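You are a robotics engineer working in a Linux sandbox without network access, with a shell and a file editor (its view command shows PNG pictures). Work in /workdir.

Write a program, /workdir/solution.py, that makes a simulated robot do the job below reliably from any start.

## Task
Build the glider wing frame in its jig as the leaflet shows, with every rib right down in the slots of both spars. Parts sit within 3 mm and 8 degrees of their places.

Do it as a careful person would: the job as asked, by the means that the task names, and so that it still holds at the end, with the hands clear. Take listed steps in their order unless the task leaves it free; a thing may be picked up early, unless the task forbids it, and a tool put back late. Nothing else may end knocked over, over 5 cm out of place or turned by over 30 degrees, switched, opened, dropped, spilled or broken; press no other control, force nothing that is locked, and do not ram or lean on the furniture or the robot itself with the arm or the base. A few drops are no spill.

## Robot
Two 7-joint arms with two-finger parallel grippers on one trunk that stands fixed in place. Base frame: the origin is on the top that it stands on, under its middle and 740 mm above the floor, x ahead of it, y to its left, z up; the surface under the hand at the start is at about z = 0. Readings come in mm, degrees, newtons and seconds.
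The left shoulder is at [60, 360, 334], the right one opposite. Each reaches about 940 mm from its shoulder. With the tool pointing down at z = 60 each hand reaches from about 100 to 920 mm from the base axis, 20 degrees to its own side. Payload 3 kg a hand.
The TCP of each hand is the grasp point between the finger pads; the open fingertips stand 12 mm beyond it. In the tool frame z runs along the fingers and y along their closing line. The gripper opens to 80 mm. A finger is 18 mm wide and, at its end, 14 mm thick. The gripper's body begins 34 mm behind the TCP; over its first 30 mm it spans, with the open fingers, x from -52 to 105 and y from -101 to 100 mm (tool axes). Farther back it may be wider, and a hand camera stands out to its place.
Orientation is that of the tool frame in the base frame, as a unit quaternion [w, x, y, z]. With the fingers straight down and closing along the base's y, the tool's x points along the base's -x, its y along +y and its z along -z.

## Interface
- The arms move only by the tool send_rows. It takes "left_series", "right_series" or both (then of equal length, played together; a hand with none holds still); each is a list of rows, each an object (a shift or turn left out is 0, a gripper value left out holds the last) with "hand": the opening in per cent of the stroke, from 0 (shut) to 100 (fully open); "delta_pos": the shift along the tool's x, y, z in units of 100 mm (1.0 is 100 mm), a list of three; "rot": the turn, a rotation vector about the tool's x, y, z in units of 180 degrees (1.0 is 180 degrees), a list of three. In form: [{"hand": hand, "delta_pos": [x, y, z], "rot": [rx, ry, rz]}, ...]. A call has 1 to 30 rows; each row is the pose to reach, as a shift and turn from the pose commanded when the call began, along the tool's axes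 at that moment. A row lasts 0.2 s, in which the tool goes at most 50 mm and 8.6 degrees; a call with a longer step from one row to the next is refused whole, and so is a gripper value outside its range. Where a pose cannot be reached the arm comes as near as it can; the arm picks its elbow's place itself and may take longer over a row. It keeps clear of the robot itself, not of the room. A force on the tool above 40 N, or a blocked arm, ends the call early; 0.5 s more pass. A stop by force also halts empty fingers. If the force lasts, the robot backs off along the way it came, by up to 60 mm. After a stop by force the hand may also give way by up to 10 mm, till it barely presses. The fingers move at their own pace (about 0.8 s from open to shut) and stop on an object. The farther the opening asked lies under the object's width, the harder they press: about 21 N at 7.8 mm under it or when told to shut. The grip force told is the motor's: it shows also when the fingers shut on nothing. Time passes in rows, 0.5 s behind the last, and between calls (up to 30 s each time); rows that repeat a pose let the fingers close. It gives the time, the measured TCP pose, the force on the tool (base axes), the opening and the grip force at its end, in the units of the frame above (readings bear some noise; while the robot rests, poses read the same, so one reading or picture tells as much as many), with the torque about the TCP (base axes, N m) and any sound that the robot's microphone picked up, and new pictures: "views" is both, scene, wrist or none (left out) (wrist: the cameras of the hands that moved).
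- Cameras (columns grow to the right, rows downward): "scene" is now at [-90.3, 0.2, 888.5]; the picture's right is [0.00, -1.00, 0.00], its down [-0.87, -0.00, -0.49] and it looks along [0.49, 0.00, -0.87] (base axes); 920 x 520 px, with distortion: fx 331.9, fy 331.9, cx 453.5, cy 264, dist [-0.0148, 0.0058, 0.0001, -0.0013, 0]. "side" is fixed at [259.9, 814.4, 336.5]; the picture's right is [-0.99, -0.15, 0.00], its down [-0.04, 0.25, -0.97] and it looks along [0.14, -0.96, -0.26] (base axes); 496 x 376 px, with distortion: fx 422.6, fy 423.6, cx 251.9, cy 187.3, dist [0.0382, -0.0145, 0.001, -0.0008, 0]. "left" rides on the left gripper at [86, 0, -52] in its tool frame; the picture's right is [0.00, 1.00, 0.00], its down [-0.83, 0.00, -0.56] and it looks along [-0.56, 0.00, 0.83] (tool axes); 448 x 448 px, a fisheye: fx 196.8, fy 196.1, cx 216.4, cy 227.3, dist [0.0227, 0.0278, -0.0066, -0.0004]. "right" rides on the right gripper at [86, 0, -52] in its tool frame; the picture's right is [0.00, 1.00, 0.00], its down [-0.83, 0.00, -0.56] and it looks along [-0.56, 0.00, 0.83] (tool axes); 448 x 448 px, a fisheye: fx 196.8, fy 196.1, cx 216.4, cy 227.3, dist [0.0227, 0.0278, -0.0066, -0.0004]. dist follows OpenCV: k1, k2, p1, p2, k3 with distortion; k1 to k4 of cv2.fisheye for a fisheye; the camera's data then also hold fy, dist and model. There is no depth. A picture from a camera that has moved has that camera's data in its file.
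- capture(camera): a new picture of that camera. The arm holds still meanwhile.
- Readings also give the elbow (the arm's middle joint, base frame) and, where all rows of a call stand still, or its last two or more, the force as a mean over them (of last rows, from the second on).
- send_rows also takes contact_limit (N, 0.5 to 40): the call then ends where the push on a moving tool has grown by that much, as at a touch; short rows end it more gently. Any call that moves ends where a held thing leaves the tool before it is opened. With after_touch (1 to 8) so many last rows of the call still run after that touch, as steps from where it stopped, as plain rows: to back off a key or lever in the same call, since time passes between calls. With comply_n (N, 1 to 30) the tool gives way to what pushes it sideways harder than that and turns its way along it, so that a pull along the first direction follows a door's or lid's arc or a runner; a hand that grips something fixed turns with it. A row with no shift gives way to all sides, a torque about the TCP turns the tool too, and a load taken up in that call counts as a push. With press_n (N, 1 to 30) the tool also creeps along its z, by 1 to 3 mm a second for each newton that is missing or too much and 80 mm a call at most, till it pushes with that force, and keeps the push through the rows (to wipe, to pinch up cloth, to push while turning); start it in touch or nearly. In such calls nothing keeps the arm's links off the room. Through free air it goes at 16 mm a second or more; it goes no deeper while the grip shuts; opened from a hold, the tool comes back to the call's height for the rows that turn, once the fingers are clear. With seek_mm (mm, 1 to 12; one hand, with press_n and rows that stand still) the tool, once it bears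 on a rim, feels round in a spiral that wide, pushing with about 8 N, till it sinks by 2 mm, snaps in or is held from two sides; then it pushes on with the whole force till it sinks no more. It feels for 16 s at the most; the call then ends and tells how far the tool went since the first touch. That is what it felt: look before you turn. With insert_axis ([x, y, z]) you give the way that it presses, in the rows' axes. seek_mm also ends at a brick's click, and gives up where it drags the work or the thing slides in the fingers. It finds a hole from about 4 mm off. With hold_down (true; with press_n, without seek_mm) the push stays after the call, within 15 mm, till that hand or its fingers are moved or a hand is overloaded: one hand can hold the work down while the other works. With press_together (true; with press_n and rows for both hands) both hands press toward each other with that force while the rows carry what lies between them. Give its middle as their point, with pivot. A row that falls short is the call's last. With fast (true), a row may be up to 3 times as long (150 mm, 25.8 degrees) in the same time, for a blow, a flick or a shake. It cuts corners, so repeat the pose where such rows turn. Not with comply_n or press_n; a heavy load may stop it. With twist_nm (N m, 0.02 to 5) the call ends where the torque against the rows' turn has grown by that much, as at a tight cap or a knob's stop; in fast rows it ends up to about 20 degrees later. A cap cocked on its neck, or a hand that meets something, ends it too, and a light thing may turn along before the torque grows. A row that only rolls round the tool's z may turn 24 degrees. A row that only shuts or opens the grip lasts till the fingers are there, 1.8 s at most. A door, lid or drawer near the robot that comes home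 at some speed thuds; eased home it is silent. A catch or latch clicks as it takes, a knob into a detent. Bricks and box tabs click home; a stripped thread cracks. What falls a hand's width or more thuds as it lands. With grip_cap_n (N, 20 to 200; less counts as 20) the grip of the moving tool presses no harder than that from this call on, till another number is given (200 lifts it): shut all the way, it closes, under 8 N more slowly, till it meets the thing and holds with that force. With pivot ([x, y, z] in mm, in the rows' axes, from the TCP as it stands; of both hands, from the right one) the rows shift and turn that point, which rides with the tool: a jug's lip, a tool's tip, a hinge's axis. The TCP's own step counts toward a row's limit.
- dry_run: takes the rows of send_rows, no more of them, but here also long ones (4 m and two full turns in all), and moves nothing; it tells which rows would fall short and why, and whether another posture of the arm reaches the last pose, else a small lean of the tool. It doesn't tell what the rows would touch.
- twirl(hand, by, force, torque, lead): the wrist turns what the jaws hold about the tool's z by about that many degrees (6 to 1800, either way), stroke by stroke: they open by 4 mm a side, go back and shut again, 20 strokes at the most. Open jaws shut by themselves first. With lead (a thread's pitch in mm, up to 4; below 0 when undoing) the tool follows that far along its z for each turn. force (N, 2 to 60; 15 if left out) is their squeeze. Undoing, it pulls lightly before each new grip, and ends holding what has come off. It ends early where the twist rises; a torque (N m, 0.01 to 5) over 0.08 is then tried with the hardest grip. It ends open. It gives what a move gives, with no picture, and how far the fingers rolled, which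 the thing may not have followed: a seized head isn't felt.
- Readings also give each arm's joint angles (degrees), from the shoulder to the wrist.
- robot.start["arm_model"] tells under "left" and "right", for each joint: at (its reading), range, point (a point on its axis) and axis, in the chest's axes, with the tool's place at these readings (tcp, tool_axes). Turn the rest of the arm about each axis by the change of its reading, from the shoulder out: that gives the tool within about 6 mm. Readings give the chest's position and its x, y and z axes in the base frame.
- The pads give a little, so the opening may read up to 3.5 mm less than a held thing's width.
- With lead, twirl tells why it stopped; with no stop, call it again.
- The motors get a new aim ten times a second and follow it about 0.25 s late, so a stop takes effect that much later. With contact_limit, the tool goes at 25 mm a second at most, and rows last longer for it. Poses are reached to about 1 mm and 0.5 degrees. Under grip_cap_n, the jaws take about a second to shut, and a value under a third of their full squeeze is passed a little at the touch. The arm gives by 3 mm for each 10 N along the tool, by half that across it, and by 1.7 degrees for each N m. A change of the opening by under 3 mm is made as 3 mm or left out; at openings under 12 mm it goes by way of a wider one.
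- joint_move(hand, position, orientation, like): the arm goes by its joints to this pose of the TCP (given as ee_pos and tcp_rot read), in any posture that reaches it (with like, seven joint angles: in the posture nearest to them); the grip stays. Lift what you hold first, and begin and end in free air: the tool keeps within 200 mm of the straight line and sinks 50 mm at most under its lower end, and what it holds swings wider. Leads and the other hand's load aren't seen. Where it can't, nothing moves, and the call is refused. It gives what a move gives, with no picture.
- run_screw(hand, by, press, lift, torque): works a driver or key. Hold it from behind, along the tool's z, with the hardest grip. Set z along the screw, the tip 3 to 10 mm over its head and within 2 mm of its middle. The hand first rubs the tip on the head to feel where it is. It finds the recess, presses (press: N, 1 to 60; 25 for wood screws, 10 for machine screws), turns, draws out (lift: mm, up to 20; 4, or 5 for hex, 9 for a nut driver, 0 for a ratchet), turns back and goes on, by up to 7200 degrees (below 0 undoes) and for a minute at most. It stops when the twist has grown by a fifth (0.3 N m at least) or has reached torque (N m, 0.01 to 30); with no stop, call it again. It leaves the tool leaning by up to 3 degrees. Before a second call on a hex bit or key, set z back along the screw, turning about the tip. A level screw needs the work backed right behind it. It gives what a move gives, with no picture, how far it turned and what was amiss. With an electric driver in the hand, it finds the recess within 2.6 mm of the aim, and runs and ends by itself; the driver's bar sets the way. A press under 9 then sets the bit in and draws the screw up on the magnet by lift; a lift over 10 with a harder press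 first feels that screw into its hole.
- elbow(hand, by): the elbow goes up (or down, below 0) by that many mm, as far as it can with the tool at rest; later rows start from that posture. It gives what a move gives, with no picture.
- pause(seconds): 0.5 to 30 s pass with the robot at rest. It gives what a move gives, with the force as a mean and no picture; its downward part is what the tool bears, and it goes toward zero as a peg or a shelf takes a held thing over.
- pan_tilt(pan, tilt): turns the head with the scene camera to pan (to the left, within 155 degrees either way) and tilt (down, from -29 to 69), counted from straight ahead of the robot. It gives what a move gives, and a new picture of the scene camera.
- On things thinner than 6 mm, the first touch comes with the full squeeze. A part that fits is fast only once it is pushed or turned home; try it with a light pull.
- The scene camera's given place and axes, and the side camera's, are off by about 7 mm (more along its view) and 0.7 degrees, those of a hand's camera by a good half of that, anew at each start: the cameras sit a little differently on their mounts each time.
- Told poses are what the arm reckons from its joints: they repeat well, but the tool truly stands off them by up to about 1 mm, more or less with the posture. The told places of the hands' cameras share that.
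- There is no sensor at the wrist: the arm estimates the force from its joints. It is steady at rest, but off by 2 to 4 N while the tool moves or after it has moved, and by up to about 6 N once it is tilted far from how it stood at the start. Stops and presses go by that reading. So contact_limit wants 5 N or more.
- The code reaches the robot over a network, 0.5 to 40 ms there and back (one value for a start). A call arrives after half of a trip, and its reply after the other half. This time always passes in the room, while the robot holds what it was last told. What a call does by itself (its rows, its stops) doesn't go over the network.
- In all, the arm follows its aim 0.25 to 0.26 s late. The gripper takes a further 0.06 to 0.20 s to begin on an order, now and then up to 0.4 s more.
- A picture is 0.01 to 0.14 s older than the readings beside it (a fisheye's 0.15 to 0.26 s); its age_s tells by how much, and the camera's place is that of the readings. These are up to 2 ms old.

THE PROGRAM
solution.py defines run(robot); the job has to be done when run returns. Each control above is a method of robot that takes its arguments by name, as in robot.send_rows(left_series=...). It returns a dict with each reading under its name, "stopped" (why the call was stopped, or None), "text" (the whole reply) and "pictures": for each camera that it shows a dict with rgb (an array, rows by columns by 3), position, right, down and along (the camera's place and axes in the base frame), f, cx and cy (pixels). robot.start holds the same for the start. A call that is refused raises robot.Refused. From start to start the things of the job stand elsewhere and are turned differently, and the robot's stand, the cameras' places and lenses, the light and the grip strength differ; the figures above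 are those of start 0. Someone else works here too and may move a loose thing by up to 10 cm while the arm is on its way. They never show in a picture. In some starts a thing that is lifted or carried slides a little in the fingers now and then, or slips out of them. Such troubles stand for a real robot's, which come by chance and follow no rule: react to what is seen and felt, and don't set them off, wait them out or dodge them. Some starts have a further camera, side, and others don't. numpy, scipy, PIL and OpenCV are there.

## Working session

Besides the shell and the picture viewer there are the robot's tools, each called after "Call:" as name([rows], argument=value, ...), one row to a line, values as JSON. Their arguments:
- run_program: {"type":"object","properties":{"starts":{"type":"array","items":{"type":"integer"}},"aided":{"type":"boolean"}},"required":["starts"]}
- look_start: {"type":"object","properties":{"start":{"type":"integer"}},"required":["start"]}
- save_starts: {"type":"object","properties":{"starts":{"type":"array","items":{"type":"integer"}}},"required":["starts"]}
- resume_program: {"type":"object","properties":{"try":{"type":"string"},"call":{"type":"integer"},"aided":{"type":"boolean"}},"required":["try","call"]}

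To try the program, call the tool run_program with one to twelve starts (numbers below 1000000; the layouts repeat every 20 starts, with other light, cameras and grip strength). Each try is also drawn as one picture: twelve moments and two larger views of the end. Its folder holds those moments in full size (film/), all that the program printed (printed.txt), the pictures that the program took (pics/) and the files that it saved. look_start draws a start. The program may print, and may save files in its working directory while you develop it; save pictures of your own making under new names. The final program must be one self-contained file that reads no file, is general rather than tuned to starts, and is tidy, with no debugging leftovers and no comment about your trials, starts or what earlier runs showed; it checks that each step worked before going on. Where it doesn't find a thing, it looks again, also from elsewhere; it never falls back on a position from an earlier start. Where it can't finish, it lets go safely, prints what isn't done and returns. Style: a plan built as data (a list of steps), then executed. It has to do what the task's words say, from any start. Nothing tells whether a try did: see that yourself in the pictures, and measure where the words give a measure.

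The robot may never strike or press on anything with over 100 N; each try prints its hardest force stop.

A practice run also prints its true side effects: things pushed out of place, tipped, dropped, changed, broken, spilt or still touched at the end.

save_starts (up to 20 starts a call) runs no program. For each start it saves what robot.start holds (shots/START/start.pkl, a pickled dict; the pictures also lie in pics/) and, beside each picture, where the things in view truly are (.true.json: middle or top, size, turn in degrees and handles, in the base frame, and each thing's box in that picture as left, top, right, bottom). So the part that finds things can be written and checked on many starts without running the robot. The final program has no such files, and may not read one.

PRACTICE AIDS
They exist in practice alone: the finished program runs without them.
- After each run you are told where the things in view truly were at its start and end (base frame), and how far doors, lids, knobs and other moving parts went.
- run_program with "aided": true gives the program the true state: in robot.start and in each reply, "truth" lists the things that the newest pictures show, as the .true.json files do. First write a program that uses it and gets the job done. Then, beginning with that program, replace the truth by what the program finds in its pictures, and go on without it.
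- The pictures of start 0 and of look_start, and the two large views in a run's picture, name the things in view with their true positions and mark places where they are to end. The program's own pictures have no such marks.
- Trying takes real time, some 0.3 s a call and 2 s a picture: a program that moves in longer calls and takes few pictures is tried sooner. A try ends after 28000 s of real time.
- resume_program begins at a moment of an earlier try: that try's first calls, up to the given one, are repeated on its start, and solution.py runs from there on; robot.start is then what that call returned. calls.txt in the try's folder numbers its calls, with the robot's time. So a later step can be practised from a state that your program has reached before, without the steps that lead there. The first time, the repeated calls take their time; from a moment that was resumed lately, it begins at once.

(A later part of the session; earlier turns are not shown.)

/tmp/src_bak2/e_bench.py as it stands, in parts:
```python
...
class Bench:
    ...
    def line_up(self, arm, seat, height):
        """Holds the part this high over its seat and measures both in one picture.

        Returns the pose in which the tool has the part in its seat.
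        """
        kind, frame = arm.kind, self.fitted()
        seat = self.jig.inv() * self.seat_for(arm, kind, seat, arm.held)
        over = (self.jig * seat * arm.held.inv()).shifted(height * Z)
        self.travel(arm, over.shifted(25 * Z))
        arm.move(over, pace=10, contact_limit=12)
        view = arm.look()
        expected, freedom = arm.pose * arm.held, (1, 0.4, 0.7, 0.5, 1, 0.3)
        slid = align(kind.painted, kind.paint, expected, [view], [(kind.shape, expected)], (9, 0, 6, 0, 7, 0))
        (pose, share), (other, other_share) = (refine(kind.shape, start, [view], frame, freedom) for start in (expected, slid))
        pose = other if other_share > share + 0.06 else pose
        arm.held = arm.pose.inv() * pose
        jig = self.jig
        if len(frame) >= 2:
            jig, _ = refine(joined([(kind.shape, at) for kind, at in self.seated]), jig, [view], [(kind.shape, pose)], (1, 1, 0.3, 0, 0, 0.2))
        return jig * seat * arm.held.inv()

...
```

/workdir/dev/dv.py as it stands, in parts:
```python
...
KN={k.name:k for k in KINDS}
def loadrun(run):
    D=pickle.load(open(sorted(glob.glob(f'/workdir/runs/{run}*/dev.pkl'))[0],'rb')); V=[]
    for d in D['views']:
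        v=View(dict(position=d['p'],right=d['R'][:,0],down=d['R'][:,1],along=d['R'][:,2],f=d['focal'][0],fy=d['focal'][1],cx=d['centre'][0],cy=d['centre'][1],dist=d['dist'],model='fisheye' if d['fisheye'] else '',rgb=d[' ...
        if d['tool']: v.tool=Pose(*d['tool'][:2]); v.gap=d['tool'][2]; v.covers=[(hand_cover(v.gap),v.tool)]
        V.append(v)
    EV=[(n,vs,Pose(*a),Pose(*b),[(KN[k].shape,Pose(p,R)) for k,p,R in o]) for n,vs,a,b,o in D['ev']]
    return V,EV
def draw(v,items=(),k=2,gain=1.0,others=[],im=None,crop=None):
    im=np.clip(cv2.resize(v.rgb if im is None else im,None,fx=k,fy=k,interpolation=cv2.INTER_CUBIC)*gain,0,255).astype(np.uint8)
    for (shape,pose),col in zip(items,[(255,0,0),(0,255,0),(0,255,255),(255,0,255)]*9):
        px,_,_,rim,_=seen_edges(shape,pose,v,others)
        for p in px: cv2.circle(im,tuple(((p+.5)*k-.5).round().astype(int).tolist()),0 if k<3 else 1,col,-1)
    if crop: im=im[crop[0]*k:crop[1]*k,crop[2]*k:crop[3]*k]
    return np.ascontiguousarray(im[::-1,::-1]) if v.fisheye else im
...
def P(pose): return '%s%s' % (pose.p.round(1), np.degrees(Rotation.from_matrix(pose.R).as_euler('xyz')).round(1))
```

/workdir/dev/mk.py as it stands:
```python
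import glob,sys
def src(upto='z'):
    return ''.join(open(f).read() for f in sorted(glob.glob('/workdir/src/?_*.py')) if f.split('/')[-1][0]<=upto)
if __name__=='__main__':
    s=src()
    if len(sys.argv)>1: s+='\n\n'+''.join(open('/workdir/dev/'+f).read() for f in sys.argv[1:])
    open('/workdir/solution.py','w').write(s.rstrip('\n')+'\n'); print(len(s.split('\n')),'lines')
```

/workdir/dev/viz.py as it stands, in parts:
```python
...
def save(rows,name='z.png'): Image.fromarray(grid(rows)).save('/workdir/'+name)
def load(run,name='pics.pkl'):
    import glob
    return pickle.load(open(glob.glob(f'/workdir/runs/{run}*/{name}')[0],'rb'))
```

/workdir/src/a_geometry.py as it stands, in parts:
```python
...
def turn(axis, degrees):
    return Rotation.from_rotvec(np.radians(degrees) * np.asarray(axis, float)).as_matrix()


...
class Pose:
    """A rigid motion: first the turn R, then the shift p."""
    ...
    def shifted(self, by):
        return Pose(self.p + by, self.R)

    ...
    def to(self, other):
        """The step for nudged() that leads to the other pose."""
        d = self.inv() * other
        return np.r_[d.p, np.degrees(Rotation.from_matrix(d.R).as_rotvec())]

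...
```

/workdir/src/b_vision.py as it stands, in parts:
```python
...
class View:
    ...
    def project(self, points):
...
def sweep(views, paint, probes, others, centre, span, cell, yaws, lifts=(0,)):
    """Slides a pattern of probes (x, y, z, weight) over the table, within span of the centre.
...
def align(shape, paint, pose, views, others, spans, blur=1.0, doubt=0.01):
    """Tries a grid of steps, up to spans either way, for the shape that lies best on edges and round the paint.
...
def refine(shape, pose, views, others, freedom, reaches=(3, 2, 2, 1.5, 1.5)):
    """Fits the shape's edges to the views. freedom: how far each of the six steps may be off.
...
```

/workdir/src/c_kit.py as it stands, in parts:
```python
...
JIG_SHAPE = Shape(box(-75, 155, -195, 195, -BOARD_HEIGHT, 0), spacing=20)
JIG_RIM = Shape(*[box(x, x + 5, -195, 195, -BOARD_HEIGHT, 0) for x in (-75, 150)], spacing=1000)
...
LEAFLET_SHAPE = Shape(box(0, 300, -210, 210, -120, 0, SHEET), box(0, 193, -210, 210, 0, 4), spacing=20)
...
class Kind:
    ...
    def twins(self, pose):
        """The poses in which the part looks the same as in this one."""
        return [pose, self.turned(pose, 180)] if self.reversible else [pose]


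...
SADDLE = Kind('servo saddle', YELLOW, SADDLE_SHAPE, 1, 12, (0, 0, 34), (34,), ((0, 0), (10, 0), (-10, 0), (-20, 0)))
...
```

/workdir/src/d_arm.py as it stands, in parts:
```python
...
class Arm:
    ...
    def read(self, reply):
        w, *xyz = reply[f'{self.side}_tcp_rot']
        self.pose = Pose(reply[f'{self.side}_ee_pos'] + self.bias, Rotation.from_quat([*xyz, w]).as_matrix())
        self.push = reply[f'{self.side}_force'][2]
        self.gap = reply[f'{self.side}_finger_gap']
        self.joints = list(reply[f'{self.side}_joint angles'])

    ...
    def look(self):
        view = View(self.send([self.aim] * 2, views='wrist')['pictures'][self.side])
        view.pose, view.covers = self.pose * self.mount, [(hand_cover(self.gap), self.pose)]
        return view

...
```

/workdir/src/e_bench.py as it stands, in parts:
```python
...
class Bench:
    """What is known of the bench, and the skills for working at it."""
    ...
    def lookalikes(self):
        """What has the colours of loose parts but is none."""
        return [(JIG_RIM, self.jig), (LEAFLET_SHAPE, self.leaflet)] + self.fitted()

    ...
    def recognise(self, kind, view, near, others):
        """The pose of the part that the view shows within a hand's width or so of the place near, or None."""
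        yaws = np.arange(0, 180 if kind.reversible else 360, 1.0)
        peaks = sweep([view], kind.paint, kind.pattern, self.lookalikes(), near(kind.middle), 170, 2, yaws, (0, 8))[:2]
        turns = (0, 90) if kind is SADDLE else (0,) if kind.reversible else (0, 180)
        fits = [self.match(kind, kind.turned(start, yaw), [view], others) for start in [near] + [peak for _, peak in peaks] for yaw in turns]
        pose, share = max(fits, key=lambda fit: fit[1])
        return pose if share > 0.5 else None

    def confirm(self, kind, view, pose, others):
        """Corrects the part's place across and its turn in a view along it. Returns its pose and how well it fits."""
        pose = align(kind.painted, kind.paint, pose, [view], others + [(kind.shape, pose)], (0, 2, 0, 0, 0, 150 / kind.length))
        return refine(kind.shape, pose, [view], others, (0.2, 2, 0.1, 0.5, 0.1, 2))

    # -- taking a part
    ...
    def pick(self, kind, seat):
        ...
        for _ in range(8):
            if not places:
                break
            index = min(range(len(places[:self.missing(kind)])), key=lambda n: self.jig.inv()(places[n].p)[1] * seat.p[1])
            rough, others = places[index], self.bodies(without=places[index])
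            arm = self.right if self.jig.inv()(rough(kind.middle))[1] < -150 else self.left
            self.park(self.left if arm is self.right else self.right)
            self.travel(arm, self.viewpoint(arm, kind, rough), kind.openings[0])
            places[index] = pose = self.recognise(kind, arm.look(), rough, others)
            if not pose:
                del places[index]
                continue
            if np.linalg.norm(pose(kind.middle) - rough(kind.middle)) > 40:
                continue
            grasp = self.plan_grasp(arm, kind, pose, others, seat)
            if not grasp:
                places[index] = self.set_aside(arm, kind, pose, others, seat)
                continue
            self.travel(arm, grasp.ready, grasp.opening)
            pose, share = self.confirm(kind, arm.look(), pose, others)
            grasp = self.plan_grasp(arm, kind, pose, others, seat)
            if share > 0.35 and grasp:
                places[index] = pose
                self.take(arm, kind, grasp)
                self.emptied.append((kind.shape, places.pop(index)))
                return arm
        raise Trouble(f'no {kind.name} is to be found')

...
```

View /workdir/runs/042_start1/film.png

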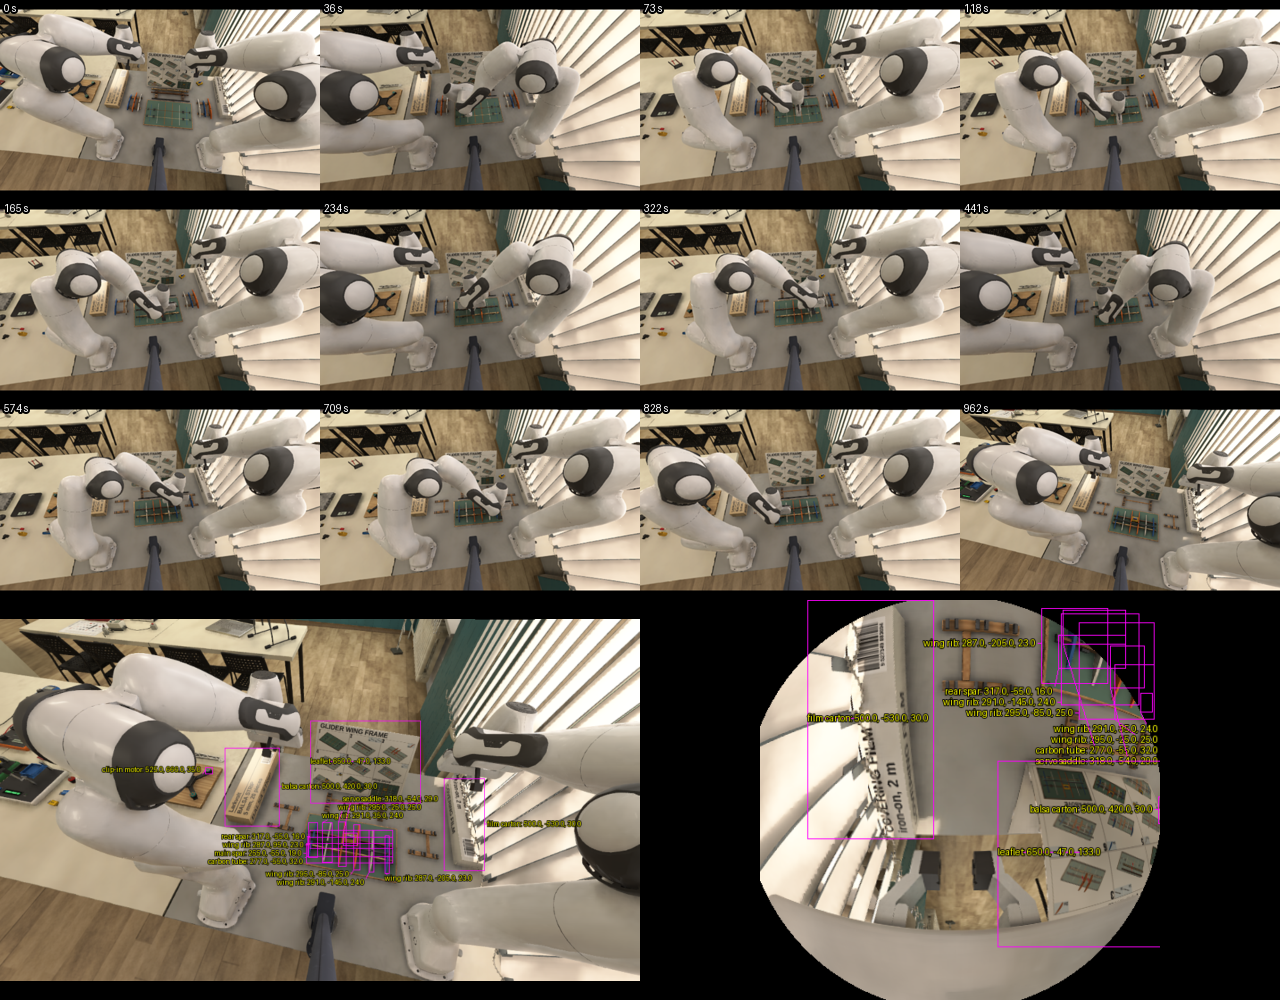

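```bash
cd /workdir; cat dev/dv.py; cat dev/t14.py | head -60; ls runs/042_start1 runs/042_start1/pics | head -40
```

```text
import sys,glob,pickle; sys.path.insert(0,'/workdir/dev')
import mk
from viz import save
exec(mk.src('f'))
np.set_printoptions(suppress=True,precision=2,linewidth=200)
KN={k.name:k for k in KINDS}
def loadrun(run):
    D=pickle.load(open(sorted(glob.glob(f'/workdir/runs/{run}*/dev.pkl'))[0],'rb')); V=[]
    for d in D['views']:
        v=View(dict(position=d['p'],right=d['R'][:,0],down=d['R'][:,1],along=d['R'][:,2],f=d['focal'][0],fy=d['focal'][1],cx=d['centre'][0],cy=d['centre'][1],dist=d['dist'],model='fisheye' if d['fisheye'] else '',rgb=d['rgb']))
        if d['tool']: v.tool=Pose(*d['tool'][:2]); v.gap=d['tool'][2]; v.covers=[(hand_cover(v.gap),v.tool)]
        V.append(v)
    EV=[(n,vs,Pose(*a),Pose(*b),[(KN[k].shape,Pose(p,R)) for k,p,R in o]) for n,vs,a,b,o in D['ev']]
    return V,EV
def draw(v,items=(),k=2,gain=1.0,others=[],im=None,crop=None):
    im=np.clip(cv2.resize(v.rgb if im is None else im,None,fx=k,fy=k,interpolation=cv2.INTER_CUBIC)*gain,0,255).astype(np.uint8)
    for (shape,pose),col in zip(items,[(255,0,0),(0,255,0),(0,255,255),(255,0,255)]*9):
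        px,_,_,rim,_=seen_edges(shape,pose,v,others)
        for p in px: cv2.circle(im,tuple(((p+.5)*k-.5).round().astype(int).tolist()),0 if k<3 else 1,col,-1)
    if crop: im=im[crop[0]*k:crop[1]*k,crop[2]*k:crop[3]*k]
    return np.ascontiguousarray(im[::-1,::-1]) if v.fisheye else im
def like(v,paint,masks=[]): return np.repeat((255*v.likeness(paint)*(.25+.75*v.uncovered(masks))+40*(1-v.uncovered(masks)))[...,None],3,2).astype(np.uint8)
def P(pose): return '%s%s' % (pose.p.round(1), np.degrees(Rotation.from_matrix(pose.R).as_euler('xyz')).round(1))
from dv import *
V,EV=loadrun('038_start1')
def ortho(v,z,x0,x1,y0,y1,k=8):
    xs=np.arange(x1,x0,-1/k); ys=np.arange(y1,y0,-1/k)
    G=np.stack(np.meshgrid(xs,ys,[z],indexing='ij'),-1)[:,:,0]
    im=cv2.remap(v.rgb,v.project(G).astype(np.float32),None,cv2.INTER_CUBIC)
    im=np.clip(im*1.7,0,255).astype(np.uint8)
    for x in range(int(x0)+5,int(x1),5):
        r=int((x1-x)*k); cv2.line(im,(0,r),(12,r),(255,0,0),1); cv2.putText(im,str(x),(14,r+4),0,.4,(255,0,0))
    return im
save([[ortho(V[i],z,400,460,y-30,y+30) for i,z,y in ((37,10,65),(37,8,65),(36,10,65))],[ortho(V[i],z,400,460,y-30,y+30) for i,z,y in ((37,9,-20),(36,9,-60),(36,10,-175))]])
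runs/042_start1:
calls.txt
dev.pkl
film
film.png
log.txt
pics
printed.txt
solution.py
trace.txt

runs/042_start1/pics:
702_left.json
702_left.png
704_left.json
704_left.png
712_scene.json
712_scene.png
714_left.json
714_left.png
716_left.json
716_left.png
724_left.json
724_left.png
738_left.json
738_left.png
742_right.json
742_right.png
744_right.json
744_right.png
752_right.json
752_right.png
768_right.json
768_right.png
```

```bash
cd /workdir; cat > dev/t15.py <<'E'
from dv import *
V,EV=loadrun('042_start1')
n,vs,a,b,o=EV[-1]; v=V[vs[0]]
c=v.project(b([SADDLE.middle]))[0].astype(int); crop=(c[1]-55,c[1]+55,c[0]-55,c[0]+55)
tr=Pose((317.6,-54.2,9),turn(Z,90))
save([[draw(v,[],6,1.3,crop=crop),draw(v,[(SADDLE.shape,b)],6,1.3,o,crop=crop),draw(v,[(SADDLE.shape,tr)],6,1.3,o,crop=crop)]])
print(P(a),P(b),P(v.pose))
E
cd dev; python t15.py; grep -h "check servo" ../runs/*/log.txt
```

```text
[316.5 -53.1   9. ][ 0.  -0.  89.9] [316.7 -52.6   8.9][ 0.5  0.  89.9] [391.2 -55.4 157.1][159.4   0.5 134.6]
1007.1   check servo saddle off -0.6
 870.6   check servo saddle off -1.2
1113.3   check servo saddle off 1.7
 955.0   check servo saddle off 2.5
```

View /workdir/z.png

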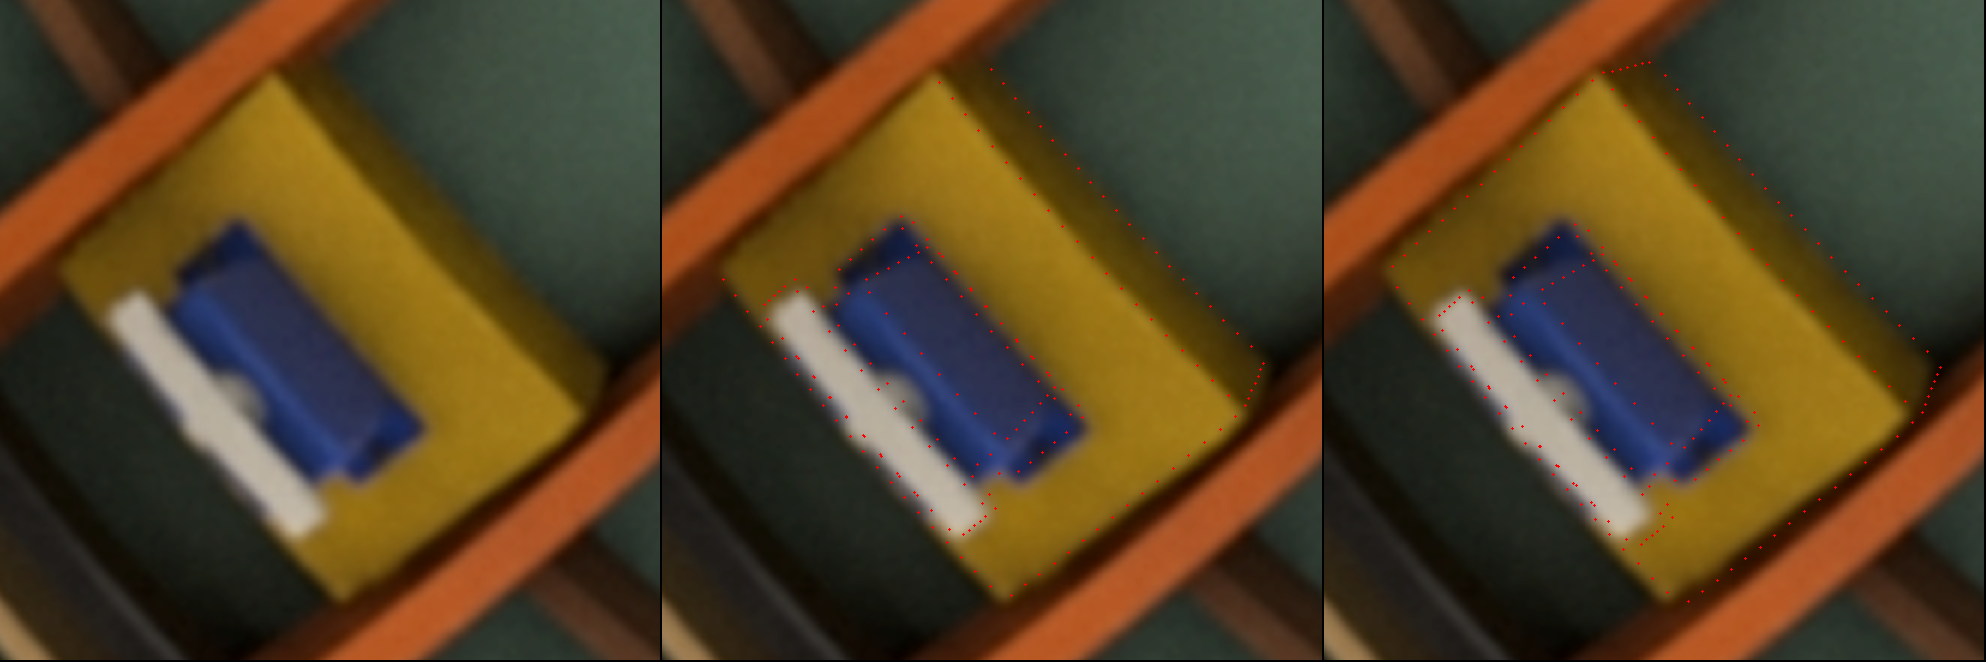

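```bash
cd /workdir; cat dev/t7.py; cat dev/t12.py | head -50; ls runs | tail -20; ls shots | head -30; grep -c "refine" runs/027_start1[0-5]/log.txt runs/026*/log.txt; sed -n 1,40p runs/027_start11/log.txt | cut -c1-200
```

```text
# replay of the pick-up vision on logged runs, against the truth
from dv import *
import json,sys
def truth(run):
    i=int(run.split('start')[1])%20; T=[]
    for c in ('scene','side','left','right'):
        try: T+=json.load(open(f'/workdir/shots/{i}/pics/000_{c}.true.json'))['things']
        except FileNotFoundError: pass
    return T
def true_pose(kind,T,near):
    ts=[t for t in T if t['name']==('wing rib' if 'rib' in kind.name else kind.name)]
    t=min(ts,key=lambda t:np.linalg.norm(np.array(t['centre'])-near(kind.middle)))
    R=turn(Z,t['yaw']+(90 if 'rib' in kind.name else 0)); p=Pose(np.array(t['centre'])-R@kind.middle,R)
    if kind is SADDLE: p.p[2]=0
    return p
rng=np.random.default_rng(0)
for run in sys.argv[2:]:
    V,EV=loadrun(run); T=truth(run); b=Bench.__new__(Bench); b.seated=[]
    D={t['name']:t for t in T}; b.jig=Pose((255,D['main spar']['centre'][1],9)); l=D['leaflet']; Rl=turn(Z,l['yaw']+90); b.leaflet=Pose(np.array(l['centre'])-Rl@[96.5,0,133],Rl)
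    for n,vs,a,out,o in EV:
        if len(vs)!=2 or n=='frame' or not(sys.argv[1]=='all' or sys.argv[1] in n): continue
        k=KN[n]; tp=true_pose(k,T,out); others=o+[(JIG_SHAPE,b.jig),(LEAFLET_SHAPE,b.leaflet)]
        b.lookalikes=lambda: [(JIG_RIM,b.jig),(LEAFLET_SHAPE,b.leaflet)]+[(s,p) for s,p in o if p.p[0]<325]
        fits=[]; old=Bench.match
        def m(*a): r=old(b,*a); fits.append(r); return r
        b.match=m
        p=b.recognise(k,V[vs[0]],tp.shifted(rng.normal(0,3,3)*(1,1,0)),others)
        d=lambda p: min((tp.to(q) for q in k.twins(p)),key=lambda s:abs(s[5]))[[0,1,2,5]].round(1)
        wrong=max([s for q,s in fits if np.linalg.norm(d(q))>6]+[0])
        if not p: print(run,n,'NONE',[round(s,2) for q,s in fits]); continue
        s1=max(s for q,s in fits); p2,s2=b.confirm(k,V[vs[1]],p,others)
        print(run,n[:6],vs,d(p),'%.2f (wrong %.2f) |'%(s1,wrong),d(p2),'%.2f'%s2)
from dv import *
import re
for run in sys.argv[1:]:
    V,EV=loadrun(run); L=open(glob.glob(f'/workdir/runs/{run}/log.txt')[0]).read().split('\n')
    for i,(n,vs,a,b,o) in enumerate(EV):
        if n in KN and i+1<len(EV) and EV[i+1][1]==vs and EV[i-1][1]!=vs and V[vs[0]].gap<KN[n].width+1.5:
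            v=V[vs[0]]; k=KN[n]; rib='rib' in n
            kk=[j for j,l in enumerate(L) if 'refine %s v [%d]'%(n,vs[0]) in l][0]; pr=[]
            for l in L[kk+2:]:
                if 'refine frame' in l: continue
                if 'refine' in l or 'STEP' in l: break
                m=re.search(r'press (\d+),(-?\d+) -> ([\d.-]+) ',l)
                if m: pr.append(m[3])
                if m and float(m[3])<6.8: break
            b2=EV[i+1][3]
            slack=np.array((8,0,0,0,0,0) if rib else (9,0,8,0,12,0) if k is SADDLE else (9,0,8,0,6,0),float)
            p=a
            for spans,blur,doubt in ((slack,1.5,.1),(slack/3,1,.02)):
                p=align(k.shape.lengthwise(),k.paint,p,[v],[(k.shape,p)] if 0 else [],spans,blur,doubt)
            q,sh=refine(k.shape,p,[v],o,np.maximum(slack*.12,(0, 0.4, 0.3, 0.5, 0.2, 0.3)))
            print(run[2:],n,'old',a.to(b2)[::2].round(1),'align',a.to(p)[::2].round(1),'new',a.to(q)[::2].round(1),'%.2f'%sh,' '.join(pr))
028_start0
029_start0
030_start0
031_start0
032_start0
033_start0
034_start0
035_start0
035_start8
036_start1
036_start12
036_start14
036_start19
037_start19
038_start1
038_start19
039_start19
040_start19
041_start19
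042_start1
0
1
10
11
12
13
14
15
16
17
18
19
2
3
4
5
6
7
8
9grep: runs/027_start1[0-5]/log.txt: No such file or directory
grep: runs/026*/log.txt: No such file or directory
sed: can't read runs/027_start11/log.txt: No such file or directory
```

```bash
cd /workdir; cp -r src /tmp/src_bak4; python - <<'E'
import re
p='src/e_bench.py'; s=open(p).read()
s=s.replace("""        peaks = sweep([view], kind.paint, kind.pattern, self.lookalikes(), near(kind.middle), 170, 2, yaws, (0, 8))[:2]
""","""        peaks = [peak for lift in (0, 8)
                 for _, peak in sweep([view], kind.paint, kind.pattern, self.lookalikes(), near(kind.middle), 170, 2, yaws, (lift,))[:2]]
""")
s=s.replace("for start in [near] + [peak for _, peak in peaks] for yaw in turns]","for start in [near] + peaks for yaw in turns]")
s=s.replace('''    def confirm(self, kind, view, pose, others):
        """Corrects the part's place across and its turn in a view along it. Returns its pose and how well it fits."""
        pose = align(kind.painted, kind.paint, pose, [view], others + [(kind.shape, pose)], (0, 2, 0, 0, 0, 150 / kind.length))
        return refine(kind.shape, pose, [view], others, (0.2, 2, 0.1, 0.5, 0.1, 2))
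''','''    def confirm(self, kind, views, pose, others):
        """Corrects the part's height in two views, and its place across in the last, which is along it.

        Returns its pose and how well it fits.
        """
        pose = align(kind.painted, kind.paint, pose, views, others + [(kind.shape, pose)], (0, 4, 6, 0, 0, 150 / kind.length))
        pose, _ = refine(kind.shape, pose, views, others, (1, 2, 2, 0.5, 0.1, 2))
        return refine(kind.shape, pose, views[-1:], others, (0.2, 2, 0.1, 0.5, 0.1, 2))
''')
s=s.replace("""            places[index] = pose = self.recognise(kind, arm.look(), rough, others)
""","""            view = arm.look()
            places[index] = pose = self.recognise(kind, view, rough, others)
""")
s=s.replace("self.confirm(kind, arm.look(), pose, others)","self.confirm(kind, [view, arm.look()], pose, others)")
open(p,'w').write(s)
E
cat > dev/t7.py <<'E'
# replay of the pick-up vision on logged runs, against the truth
from dv import *
import json,sys,time
def truth(run):
    i=int(run.split('start')[1])%20; T=[]
    for c in ('scene','side','left','right'):
        try: T+=json.load(open(f'/workdir/shots/{i}/pics/000_{c}.true.json'))['things']
        except FileNotFoundError: pass
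    return T
def true_pose(kind,T,near):
    ts=[t for t in T if t['name']==('wing rib' if 'rib' in kind.name else kind.name)]
    t=min(ts,key=lambda t:np.linalg.norm(np.array(t['centre'])-near(kind.middle)))
    R=turn(Z,t['yaw']+(90 if 'rib' in kind.name else 0)); p=Pose(np.array(t['centre'])-R@kind.middle,R)
    if kind is SADDLE: p.p[2]=0
    return p
rng=np.random.default_rng(0)
for run in sys.argv[2:]:
    V,EV=loadrun(run); T=truth(run); b=Bench.__new__(Bench); b.seated=[]
    D={t['name']:t for t in T}; b.jig=Pose((255,D['main spar']['centre'][1],9)); l=D['leaflet']; Rl=turn(Z,l['yaw']+90); b.leaflet=Pose(np.array(l['centre'])-Rl@[96.5,0,133],Rl)
    for i,(n,vs,a,out,o) in enumerate(EV):
        if i<3 or n=='frame' or not(sys.argv[1]=='all' or sys.argv[1] in n): continue
        if not(EV[i-1][1]==EV[i-2][1]==EV[i-3][1]!=vs and EV[i-1][0]==n and V[vs[-1]].gap>KN[n].width+3 and np.linalg.norm(V[vs[-1]].tool.p-out(KN[n].grip))<55): continue
        vs=[EV[i-1][1][0],vs[-1]]
        k=KN[n]; tp=true_pose(k,T,out); others=o+[(JIG_SHAPE,b.jig),(LEAFLET_SHAPE,b.leaflet)]
        b.lookalikes=lambda: [(JIG_RIM,b.jig),(LEAFLET_SHAPE,b.leaflet)]+[(s,p) for s,p in o if p.p[0]<325]
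        fits=[]; old=Bench.match
        def m(*a): r=old(b,*a); fits.append(r); return r
        b.match=m; t0=time.time()
        p=b.recognise(k,V[vs[0]],tp.shifted(rng.normal(0,5,3)*(1,1,1)),others)
        d=lambda p: min((tp.to(q) for q in k.twins(p)),key=lambda s:abs(s[5]))[[0,1,2,5]].round(1)
        wrong=max([s for q,s in fits if np.linalg.norm(d(q))>6]+[0])
        if not p: print(run,n,'NONE',[round(s,2) for q,s in fits]); continue
        s1=max(s for q,s in fits); p2,s2=b.confirm(k,[V[j] for j in vs],p,others)
        print(run[:3],run[9:],n[:6],d(p),'%.2f (wrong %.2f) |'%(s1,wrong),d(p2),'%.2f'%s2,'| was',d(out),'%.1fs'%(time.time()-t0))
E
cd dev; (python t7.py all 042_start1 035_start8 036_start12 036_start14 > /tmp/a.txt &  python t7.py all 036_start19 038_start1 035_start0 > /tmp/b.txt; wait); cat /tmp/a.txt /tmp/b.txt
```

```text
042 1 carbon [-0.7  0.1 -0.6  0.1] 0.83 (wrong 0.68) | [-1.  -0.6  0.1  0.2] 0.95 | was [-8.2 -0.2  5.7  0.3] 2.6s
042 1 carbon [-0.6 -0.1 -0.6  0.2] 0.82 (wrong 0.68) | [-0.5 -0.4 -0.3  0.2] 0.93 | was [-0.4 -0.4 -0.5  0.2] 2.6s
042 1 servo  [-1.2  1.2 -0.7 -0.7] 0.64 (wrong 0.36) | [-1.   1.  -0.2 -0.9] 0.63 | was [-1.2  0.9 -0.7 -1.2] 2.9s
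035 8 rear s [-1.3  0.3 -0.7  0. ] 0.78 (wrong 0.58) | [-1.   0.3 -0.6 -0.1] 0.72 | was [-1.1  0.3 -0.7 -0. ] 2.9s
035 8 main s [-1.1  0.8  0.7  0. ] 0.88 (wrong 0.55) | [-1.3 -0.2  0.6 -0.1] 0.81 | was [-1.2  0.7  0.7  0.1] 3.1s
035 8 main s [-0.3  0.3 -0.1  0.1] 0.84 (wrong 0.63) | [-0.1  0.1 -0.  -0.2] 0.85 | was [-0.2  0.4  0.   0. ] 3.2s
035 8 orange [ 0.6 -0.4 -0.3  0.2] 0.89 (wrong 0.46) | [ 0.5  0.5 -1.4 -0.1] 0.97 | was [ 0.6  0.4 -1.5  0. ] 4.5s
035 8 orange [-0.4  0.1 -0.2 -0.3] 0.87 (wrong 0.45) | [-0.6 -0.4 -1.1 -0.5] 0.92 | was [-0.7 -0.4 -1.1 -0.5] 4.5s
035 8 white  [ 0.6 -0.6 -0.3  0.2] 0.89 (wrong 0.45) | [ 0.8  0.2 -1.6  0. ] 0.89 | was [ 0.8  0.2 -1.6  0.1] 4.4s
035 8 white  [-0.1 -0.2 -0.7 -0.5] 0.88 (wrong 0.44) | [ 0.  -0.5 -1.1 -0.3] 0.89 | was [ 0.  -0.5 -1.2 -0.3] 4.3s
035 8 blue r [ 0.7 -0.2 -0.1  0.1] 0.89 (wrong 0.41) | [ 0.6  0.3 -0.8  0.1] 0.97 | was [ 0.6  0.3 -0.8  0.1] 4.2s
035 8 blue r [ 0.   0.2 -0.2 -0.4] 0.85 (wrong 0.38) | [ 0.1 -0.4 -0.8 -0.4] 0.98 | was [ 0.2 -0.3 -0.9 -0.4] 4.2s
035 8 carbon [-0.9  1.1 -0.5  0. ] 0.84 (wrong 0.73) | [-0.8  0.7 -0.4  0.1] 0.86 | was [-17.7   8.5 -13.6   0.1] 2.7s
035 8 carbon [-0.6  1.  -0.6 -0. ] 0.81 (wrong 0.74) | [-0.6  0.9 -0.6 -0.1] 0.85 | was [-0.5  0.9 -0.5 -0.1] 2.8s
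035 8 servo  [-56.6 -55.9  -0.    0.3] 0.58 (wrong 0.58) | [-56.6 -55.9   0.2   0.6] 0.30 | was [-55.9 -56.   -0.8 -29.3] 3.0s
035 8 servo  [-55.9 -55.9  -1.  -29.3] 0.60 (wrong 0.60) | [-56.4 -56.7  -0.5 -29.4] 0.68 | was [-56.3 -56.3  -0.2 -29.1] 3.1s
036 12 rear s [-0.2  0.2 -0.1 -0.1] 0.72 (wrong 0.55) | [-0.   0.1 -0.2 -0.2] 0.79 | was [ 0.3  0.   0.2 -0.2] 3.2s
036 12 main s [ 0.2  0.3  0.1 -0.1] 0.85 (wrong 0.67) | [-0.   0.4 -0.1 -0.2] 0.83 | was [ 0.   0.4  0.1 -0.2] 3.3s
036 12 orange [ 1.8  0.6 -0.5 -0. ] 0.92 (wrong 0.45) | [ 2.1  0.3 -0.  -0.1] 0.90 | was [ 1.8  0.3 -0.5 -0.1] 4.6s
036 12 orange [ 0.7  0.5 -0.4  0.4] 0.89 (wrong 0.44) | [0.8 0.8 0.1 0.4] 0.93 | was [ 0.7  0.8 -0.6  0.4] 4.6s
036 12 white  [ 1.  -0.2 -0.5 -0.2] 0.86 (wrong 0.39) | [ 0.9  0.  -0.9 -0.2] 0.94 | was [ 0.9  0.  -0.8 -0.2] 4.4s
036 12 white  [ 0.9  0.4 -0.8  0.4] 0.90 (wrong 0.43) | [ 0.9  0.4 -0.9  0.3] 0.93 | was [ 0.9  0.4 -0.8  0.3] 4.4s
036 12 blue r [ 1.  -0.4 -0.4 -0.1] 0.90 (wrong 0.39) | [ 1.   0.  -1.1 -0.2] 0.96 | was [ 1.   0.  -0.5 -0.2] 4.2s
036 12 blue r [ 0.9 -0.5 -0.5  0.3] 0.87 (wrong 0.39) | [1.  0.4 1.  0.3] 0.83 | was [ 0.8  0.4 -0.5  0.3] 4.2s
036 12 carbon [-8.4  0.9 -0.1 -1. ] 0.87 (wrong 0.87) | [-8.4  0.7 -0.1 -0. ] 0.69 | was [-8.4  0.7 -0.1 -0. ] 2.7s
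036 12 servo  [ 0.5 -0.5 -0.7  0.1] 0.60 (wrong 0.36) | [ 0.1 -0.6 -0.2  0.3] 0.73 | was [ 0.2 -0.5  0.5  0.1] 3.1s
036 14 rear s [-0.3  0.3  0.  -0.2] 0.83 (wrong 0.62) | [-0.3 -0.1  0.1 -0.2] 0.87 | was [-0.3 -0.1 -0.  -0.2] 3.1s
036 14 main s [ 0.1 -0.6  0.  -0.1] 0.84 (wrong 0.54) | [-0.3  0.1 -0.8 -0.3] 0.88 | was [-0.1 -0.3  0.  -0.3] 3.2s
036 14 orange [ 0.5  0.1 -0.4 -0.1] 0.91 (wrong 0.44) | [ 0.4  0.1 -0.3 -0.2] 0.95 | was [ 0.5  0.1 -0.3 -0.2] 4.4s
036 14 orange [-6.5  0.5 -0.6 -0.6] 0.92 (wrong 0.92) | [-6.6  0.5 -0.7 -0.7] 0.91 | was [-6.5  0.5 -0.6 -0.7] 4.5s
036 14 orange [-0.   0.6 -0.2 -0.3] 0.88 (wrong 0.48) | [-0.4 -0.1 -1.2 -0.3] 0.89 | was [-0.2 -0.1 -0.8 -0.3] 4.7s
036 14 white  [ 0.7  0.1 -0.4 -0.1] 0.87 (wrong 0.46) | [ 0.7 -0.1 -0.  -0.4] 0.91 | was [ 0.7 -0.1 -0.4 -0.4] 4.5s
036 14 white  [-0.2  0.7 -0.9 -0.4] 0.88 (wrong 0.37) | [-0.8 -0.1 -2.2 -0.4] 0.87 | was [-0.2 -0.1 -1.  -0.4] 4.1s
036 14 blue r [ 0.8 -0.2 -0.2 -0.1] 0.89 (wrong 0.46) | [ 0.7  0.2 -0.7 -0.1] 0.91 | was [ 0.6  0.2 -0.8 -0.1] 4.1s
036 14 blue r [-0.2  0.7 -0.2 -0.4] 0.88 (wrong 0.36) | [-0.1 -0.2 -1.5 -0.4] 0.97 | was [-0.1 -0.3 -0.3 -0.4] 4.1s
036 14 carbon [-0.6 -0.1 -0.9 -0.2] 0.90 (wrong 0.67) | [-0.6 -0.  -0.9 -0.2] 0.86 | was [-0.6 -0.  -0.9 -0.2] 2.6s
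036 14 servo  [-95.5 -22.8  -1.1   1. ] 0.62 (wrong 0.62) | [-95.7 -21.7   0.3   1.1] 0.74 | was [-95.4 -21.6  -1.1   1. ] 3.0s
036 19 rear s [ 0.7 -0.6  0.  -0.4] 0.69 (wrong 0.51) | [ 0.3 -0.4 -0.2 -0.4] 0.73 | was [ 0.5 -0.5  0.  -0.4] 3.0s
036 19 main s [ 0.4 -0.  -0.  -0.3] 0.79 (wrong 0.54) | [ 0.3 -0.8 -0.1 -0.5] 0.72 | was [ 0.3 -0.8 -0.  -0.5] 3.1s
036 19 orange [ 0.6  0.2 -0.3 -0.3] 0.88 (wrong 0.50) | [ 0.6 -0.3  0.5 -0.5] 0.89 | was [ 0.6 -0.3 -0.1 -0.5] 4.4s
036 19 orange [-2.1  0.6  0.  -0.9] 0.88 (wrong 0.45) | [-2.9 -1.3 -2.9 -1. ] 0.84 | was [-2.1 -1.2 -0.  -1. ] 4.6s
036 19 white  [ 0.4  0.  -0.5 -0.3] 0.85 (wrong 0.69) | [ 0.4 -0.1 -0.4 -0.4] 0.91 | was [ 0.4 -0.1 -0.3 -0.4] 4.4s
036 19 white  [-1.9  0.3 -0.4 -0.9] 0.88 (wrong 0.41) | [-1.9 -1.4 -3.1 -0.9] 0.89 | was [-2.  -1.4 -0.3 -0.9] 4.6s
036 19 blue r [ 0.8 -0.  -0.4 -0.3] 0.87 (wrong 0.41) | [ 0.8 -0.2 -0.3 -0.4] 0.89 | was [ 0.5 -0.1 -1.  -0.5] 4.4s
036 19 blue r [-1.3  0.6  0.  -1. ] 0.83 (wrong 0.38) | [-1.7 -0.9 -2.2 -0.9] 0.84 | was [-1.2 -0.9  0.2 -0.9] 4.3s
036 19 carbon [ 0.4 -0.3 -0.6 -0.4] 0.79 (wrong 0.69) | [ 0.5 -0.7 -0.4 -0.4] 0.74 | was [ 0.4 -0.7 -0.5 -0.4] 2.8s
036 19 servo  [ -9.1 -48.6  -0.8  -1.2] 0.61 (wrong 0.61) | [ -9.5 -49.9   1.3  -0.3] 0.59 | was [ -9.1 -50.3  -1.1  -1.6] 3.1s
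038 1 rear s [-0.   0.2 -0.2 -0.1] 0.77 (wrong 0.62) | [ 0.  -0.  -0.3 -0.2] 0.83 | was [-0.  -0.  -0.2 -0.2] 3.1s
038 1 main s [ 0.2 -0.1 -0.  -0.1] 0.84 (wrong 0.55) | [ 0.2 -0.1 -0.1 -0.1] 0.83 | was [ 0.2 -0.1 -0.  -0.1] 3.3s
038 1 orange [ 0.7 -0.2 -0.3 -0.1] 0.88 (wrong 0.47) | [ 0.8 -0.4 -0.1 -0.1] 0.92 | was [ 0.7 -0.3 -0.3 -0.1] 4.6s
038 1 orange [-0.6  0.5  0.  -0.8] 0.86 (wrong 0.71) | [-0.8 -0.9 -2.  -0.8] 0.93 | was [-0.6 -0.9 -0.3 -0.9] 4.5s
038 1 white  [ 0.2  0.5 -1.1 -0. ] 0.83 (wrong 0.42) | [ 0.4 -0.  -0.2 -0.1] 0.92 | was [ 0.4 -0.1 -0.2 -0.1] 4.3s
038 1 white  [-1.6  0.  -0.  -0.8] 0.85 (wrong 0.40) | [-2.4 -1.1 -1.9 -0.9] 0.87 | was [-1.7 -1.1 -0.2 -0.9] 4.4s
038 1 blue r [-0.  -0.3 -0.4 -0. ] 0.89 (wrong 0.42) | [-0.  -0.1 -0.6 -0.1] 0.98 | was [-0.  -0.1 -0.4 -0.2] 4.2s
038 1 blue r [-1.1  0.4 -0.5 -0.9] 0.89 (wrong 0.39) | [-1.2 -0.8 -2.3 -0.8] 0.87 | was [-1.  -0.8 -0.2 -0.8] 4.2s
038 1 carbon [ 0.   0.  -0.4  0.2] 0.92 (wrong 0.65) | [ 0.  -0.3 -0.4  0.1] 0.91 | was [ 0.1 -0.4 -0.4  0.1] 2.7s
038 1 carbon [-0.1  0.1 -0.7  0.2] 0.77 (wrong 0.64) | [-0.  -0.5 -0.5  0.2] 0.83 | was [-0.1 -0.5 -0.8  0.2] 2.7s
038 1 carbon [-0.   0.2 -0.4  0.1] 0.89 (wrong 0.67) | [-0.1 -0.6 -0.3  0.2] 0.88 | was [-0.1 -0.6 -0.5  0.2] 2.7s
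038 1 carbon [-0.7 -0.2 -0.6  0.1] 0.90 (wrong 0.62) | [-0.7 -0.4 -0.5  0. ] 0.88 | was [-0.6 -0.5 -0.6  0.1] 2.7s
035 0 rear s [-0.2 -0.1  0.   0.1] 0.72 (wrong 0.52) | [-0.4 -0.2 -0.1 -0.1] 0.89 | was [-0.4 -0.2 -0.1 -0.1] 3.1s
035 0 main s [ 0.1 -0.   0.   0.1] 0.79 (wrong 0.56) | [-0.3 -0.3 -0.2 -0.1] 0.86 | was [-0.2 -0.1 -0.1  0. ] 3.3s
035 0 orange [-0.3 -0.2 -0.4  0.1] 0.87 (wrong 0.44) | [-0.1 -0.  -0.6 -0.1] 0.97 | was [-0.1  0.  -0.7 -0. ] 4.6s
035 0 orange [-1.   0.2 -0.6 -0.2] 0.84 (wrong 0.66) | [-1.1 -0.1 -1.  -0.3] 0.89 | was [-1.1 -0.  -1.  -0.3] 4.5s
035 0 white  [-0.  -0.  -0.4  0. ] 0.86 (wrong 0.40) | [ 0.   0.  -0.5 -0. ] 0.94 | was [-0.   0.1 -0.5 -0. ] 4.4s
035 0 white  [ 0.   0.1 -1.1 -0.2] 0.87 (wrong 0.61) | [-0.1 -0.1 -1.4 -0.3] 0.89 | was [-0.1 -0.1 -1.4 -0.2] 4.3s
035 0 blue r [-0.2 -0.3 -0.1  0.1] 0.88 (wrong 0.38) | [-0.2 -0.1 -0.3 -0. ] 0.98 | was [-0.2 -0.2 -0.3  0. ] 4.2s
035 0 blue r [ 0.1  0.6 -0.5 -0.3] 0.84 (wrong 0.41) | [ 0.3  0.1 -0.9 -0.1] 0.97 | was [ 0.1  0.2 -1.  -0.2] 4.2s
035 0 carbon [ 1.2 -1.  -0.6  0.1] 0.86 (wrong 0.78) | [ 1.2 -0.1 -0.7  0. ] 0.82 | was [ 3.2 -0.1 -2.3  0. ] 2.7s
035 0 servo  [-1.1 -1.1 -0.5  0.1] 0.58 (wrong 0.33) | [-1.1 -1.  -0.1  0.3] 0.69 | was [-1.  -0.9  0.2  0. ] 3.2s
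```

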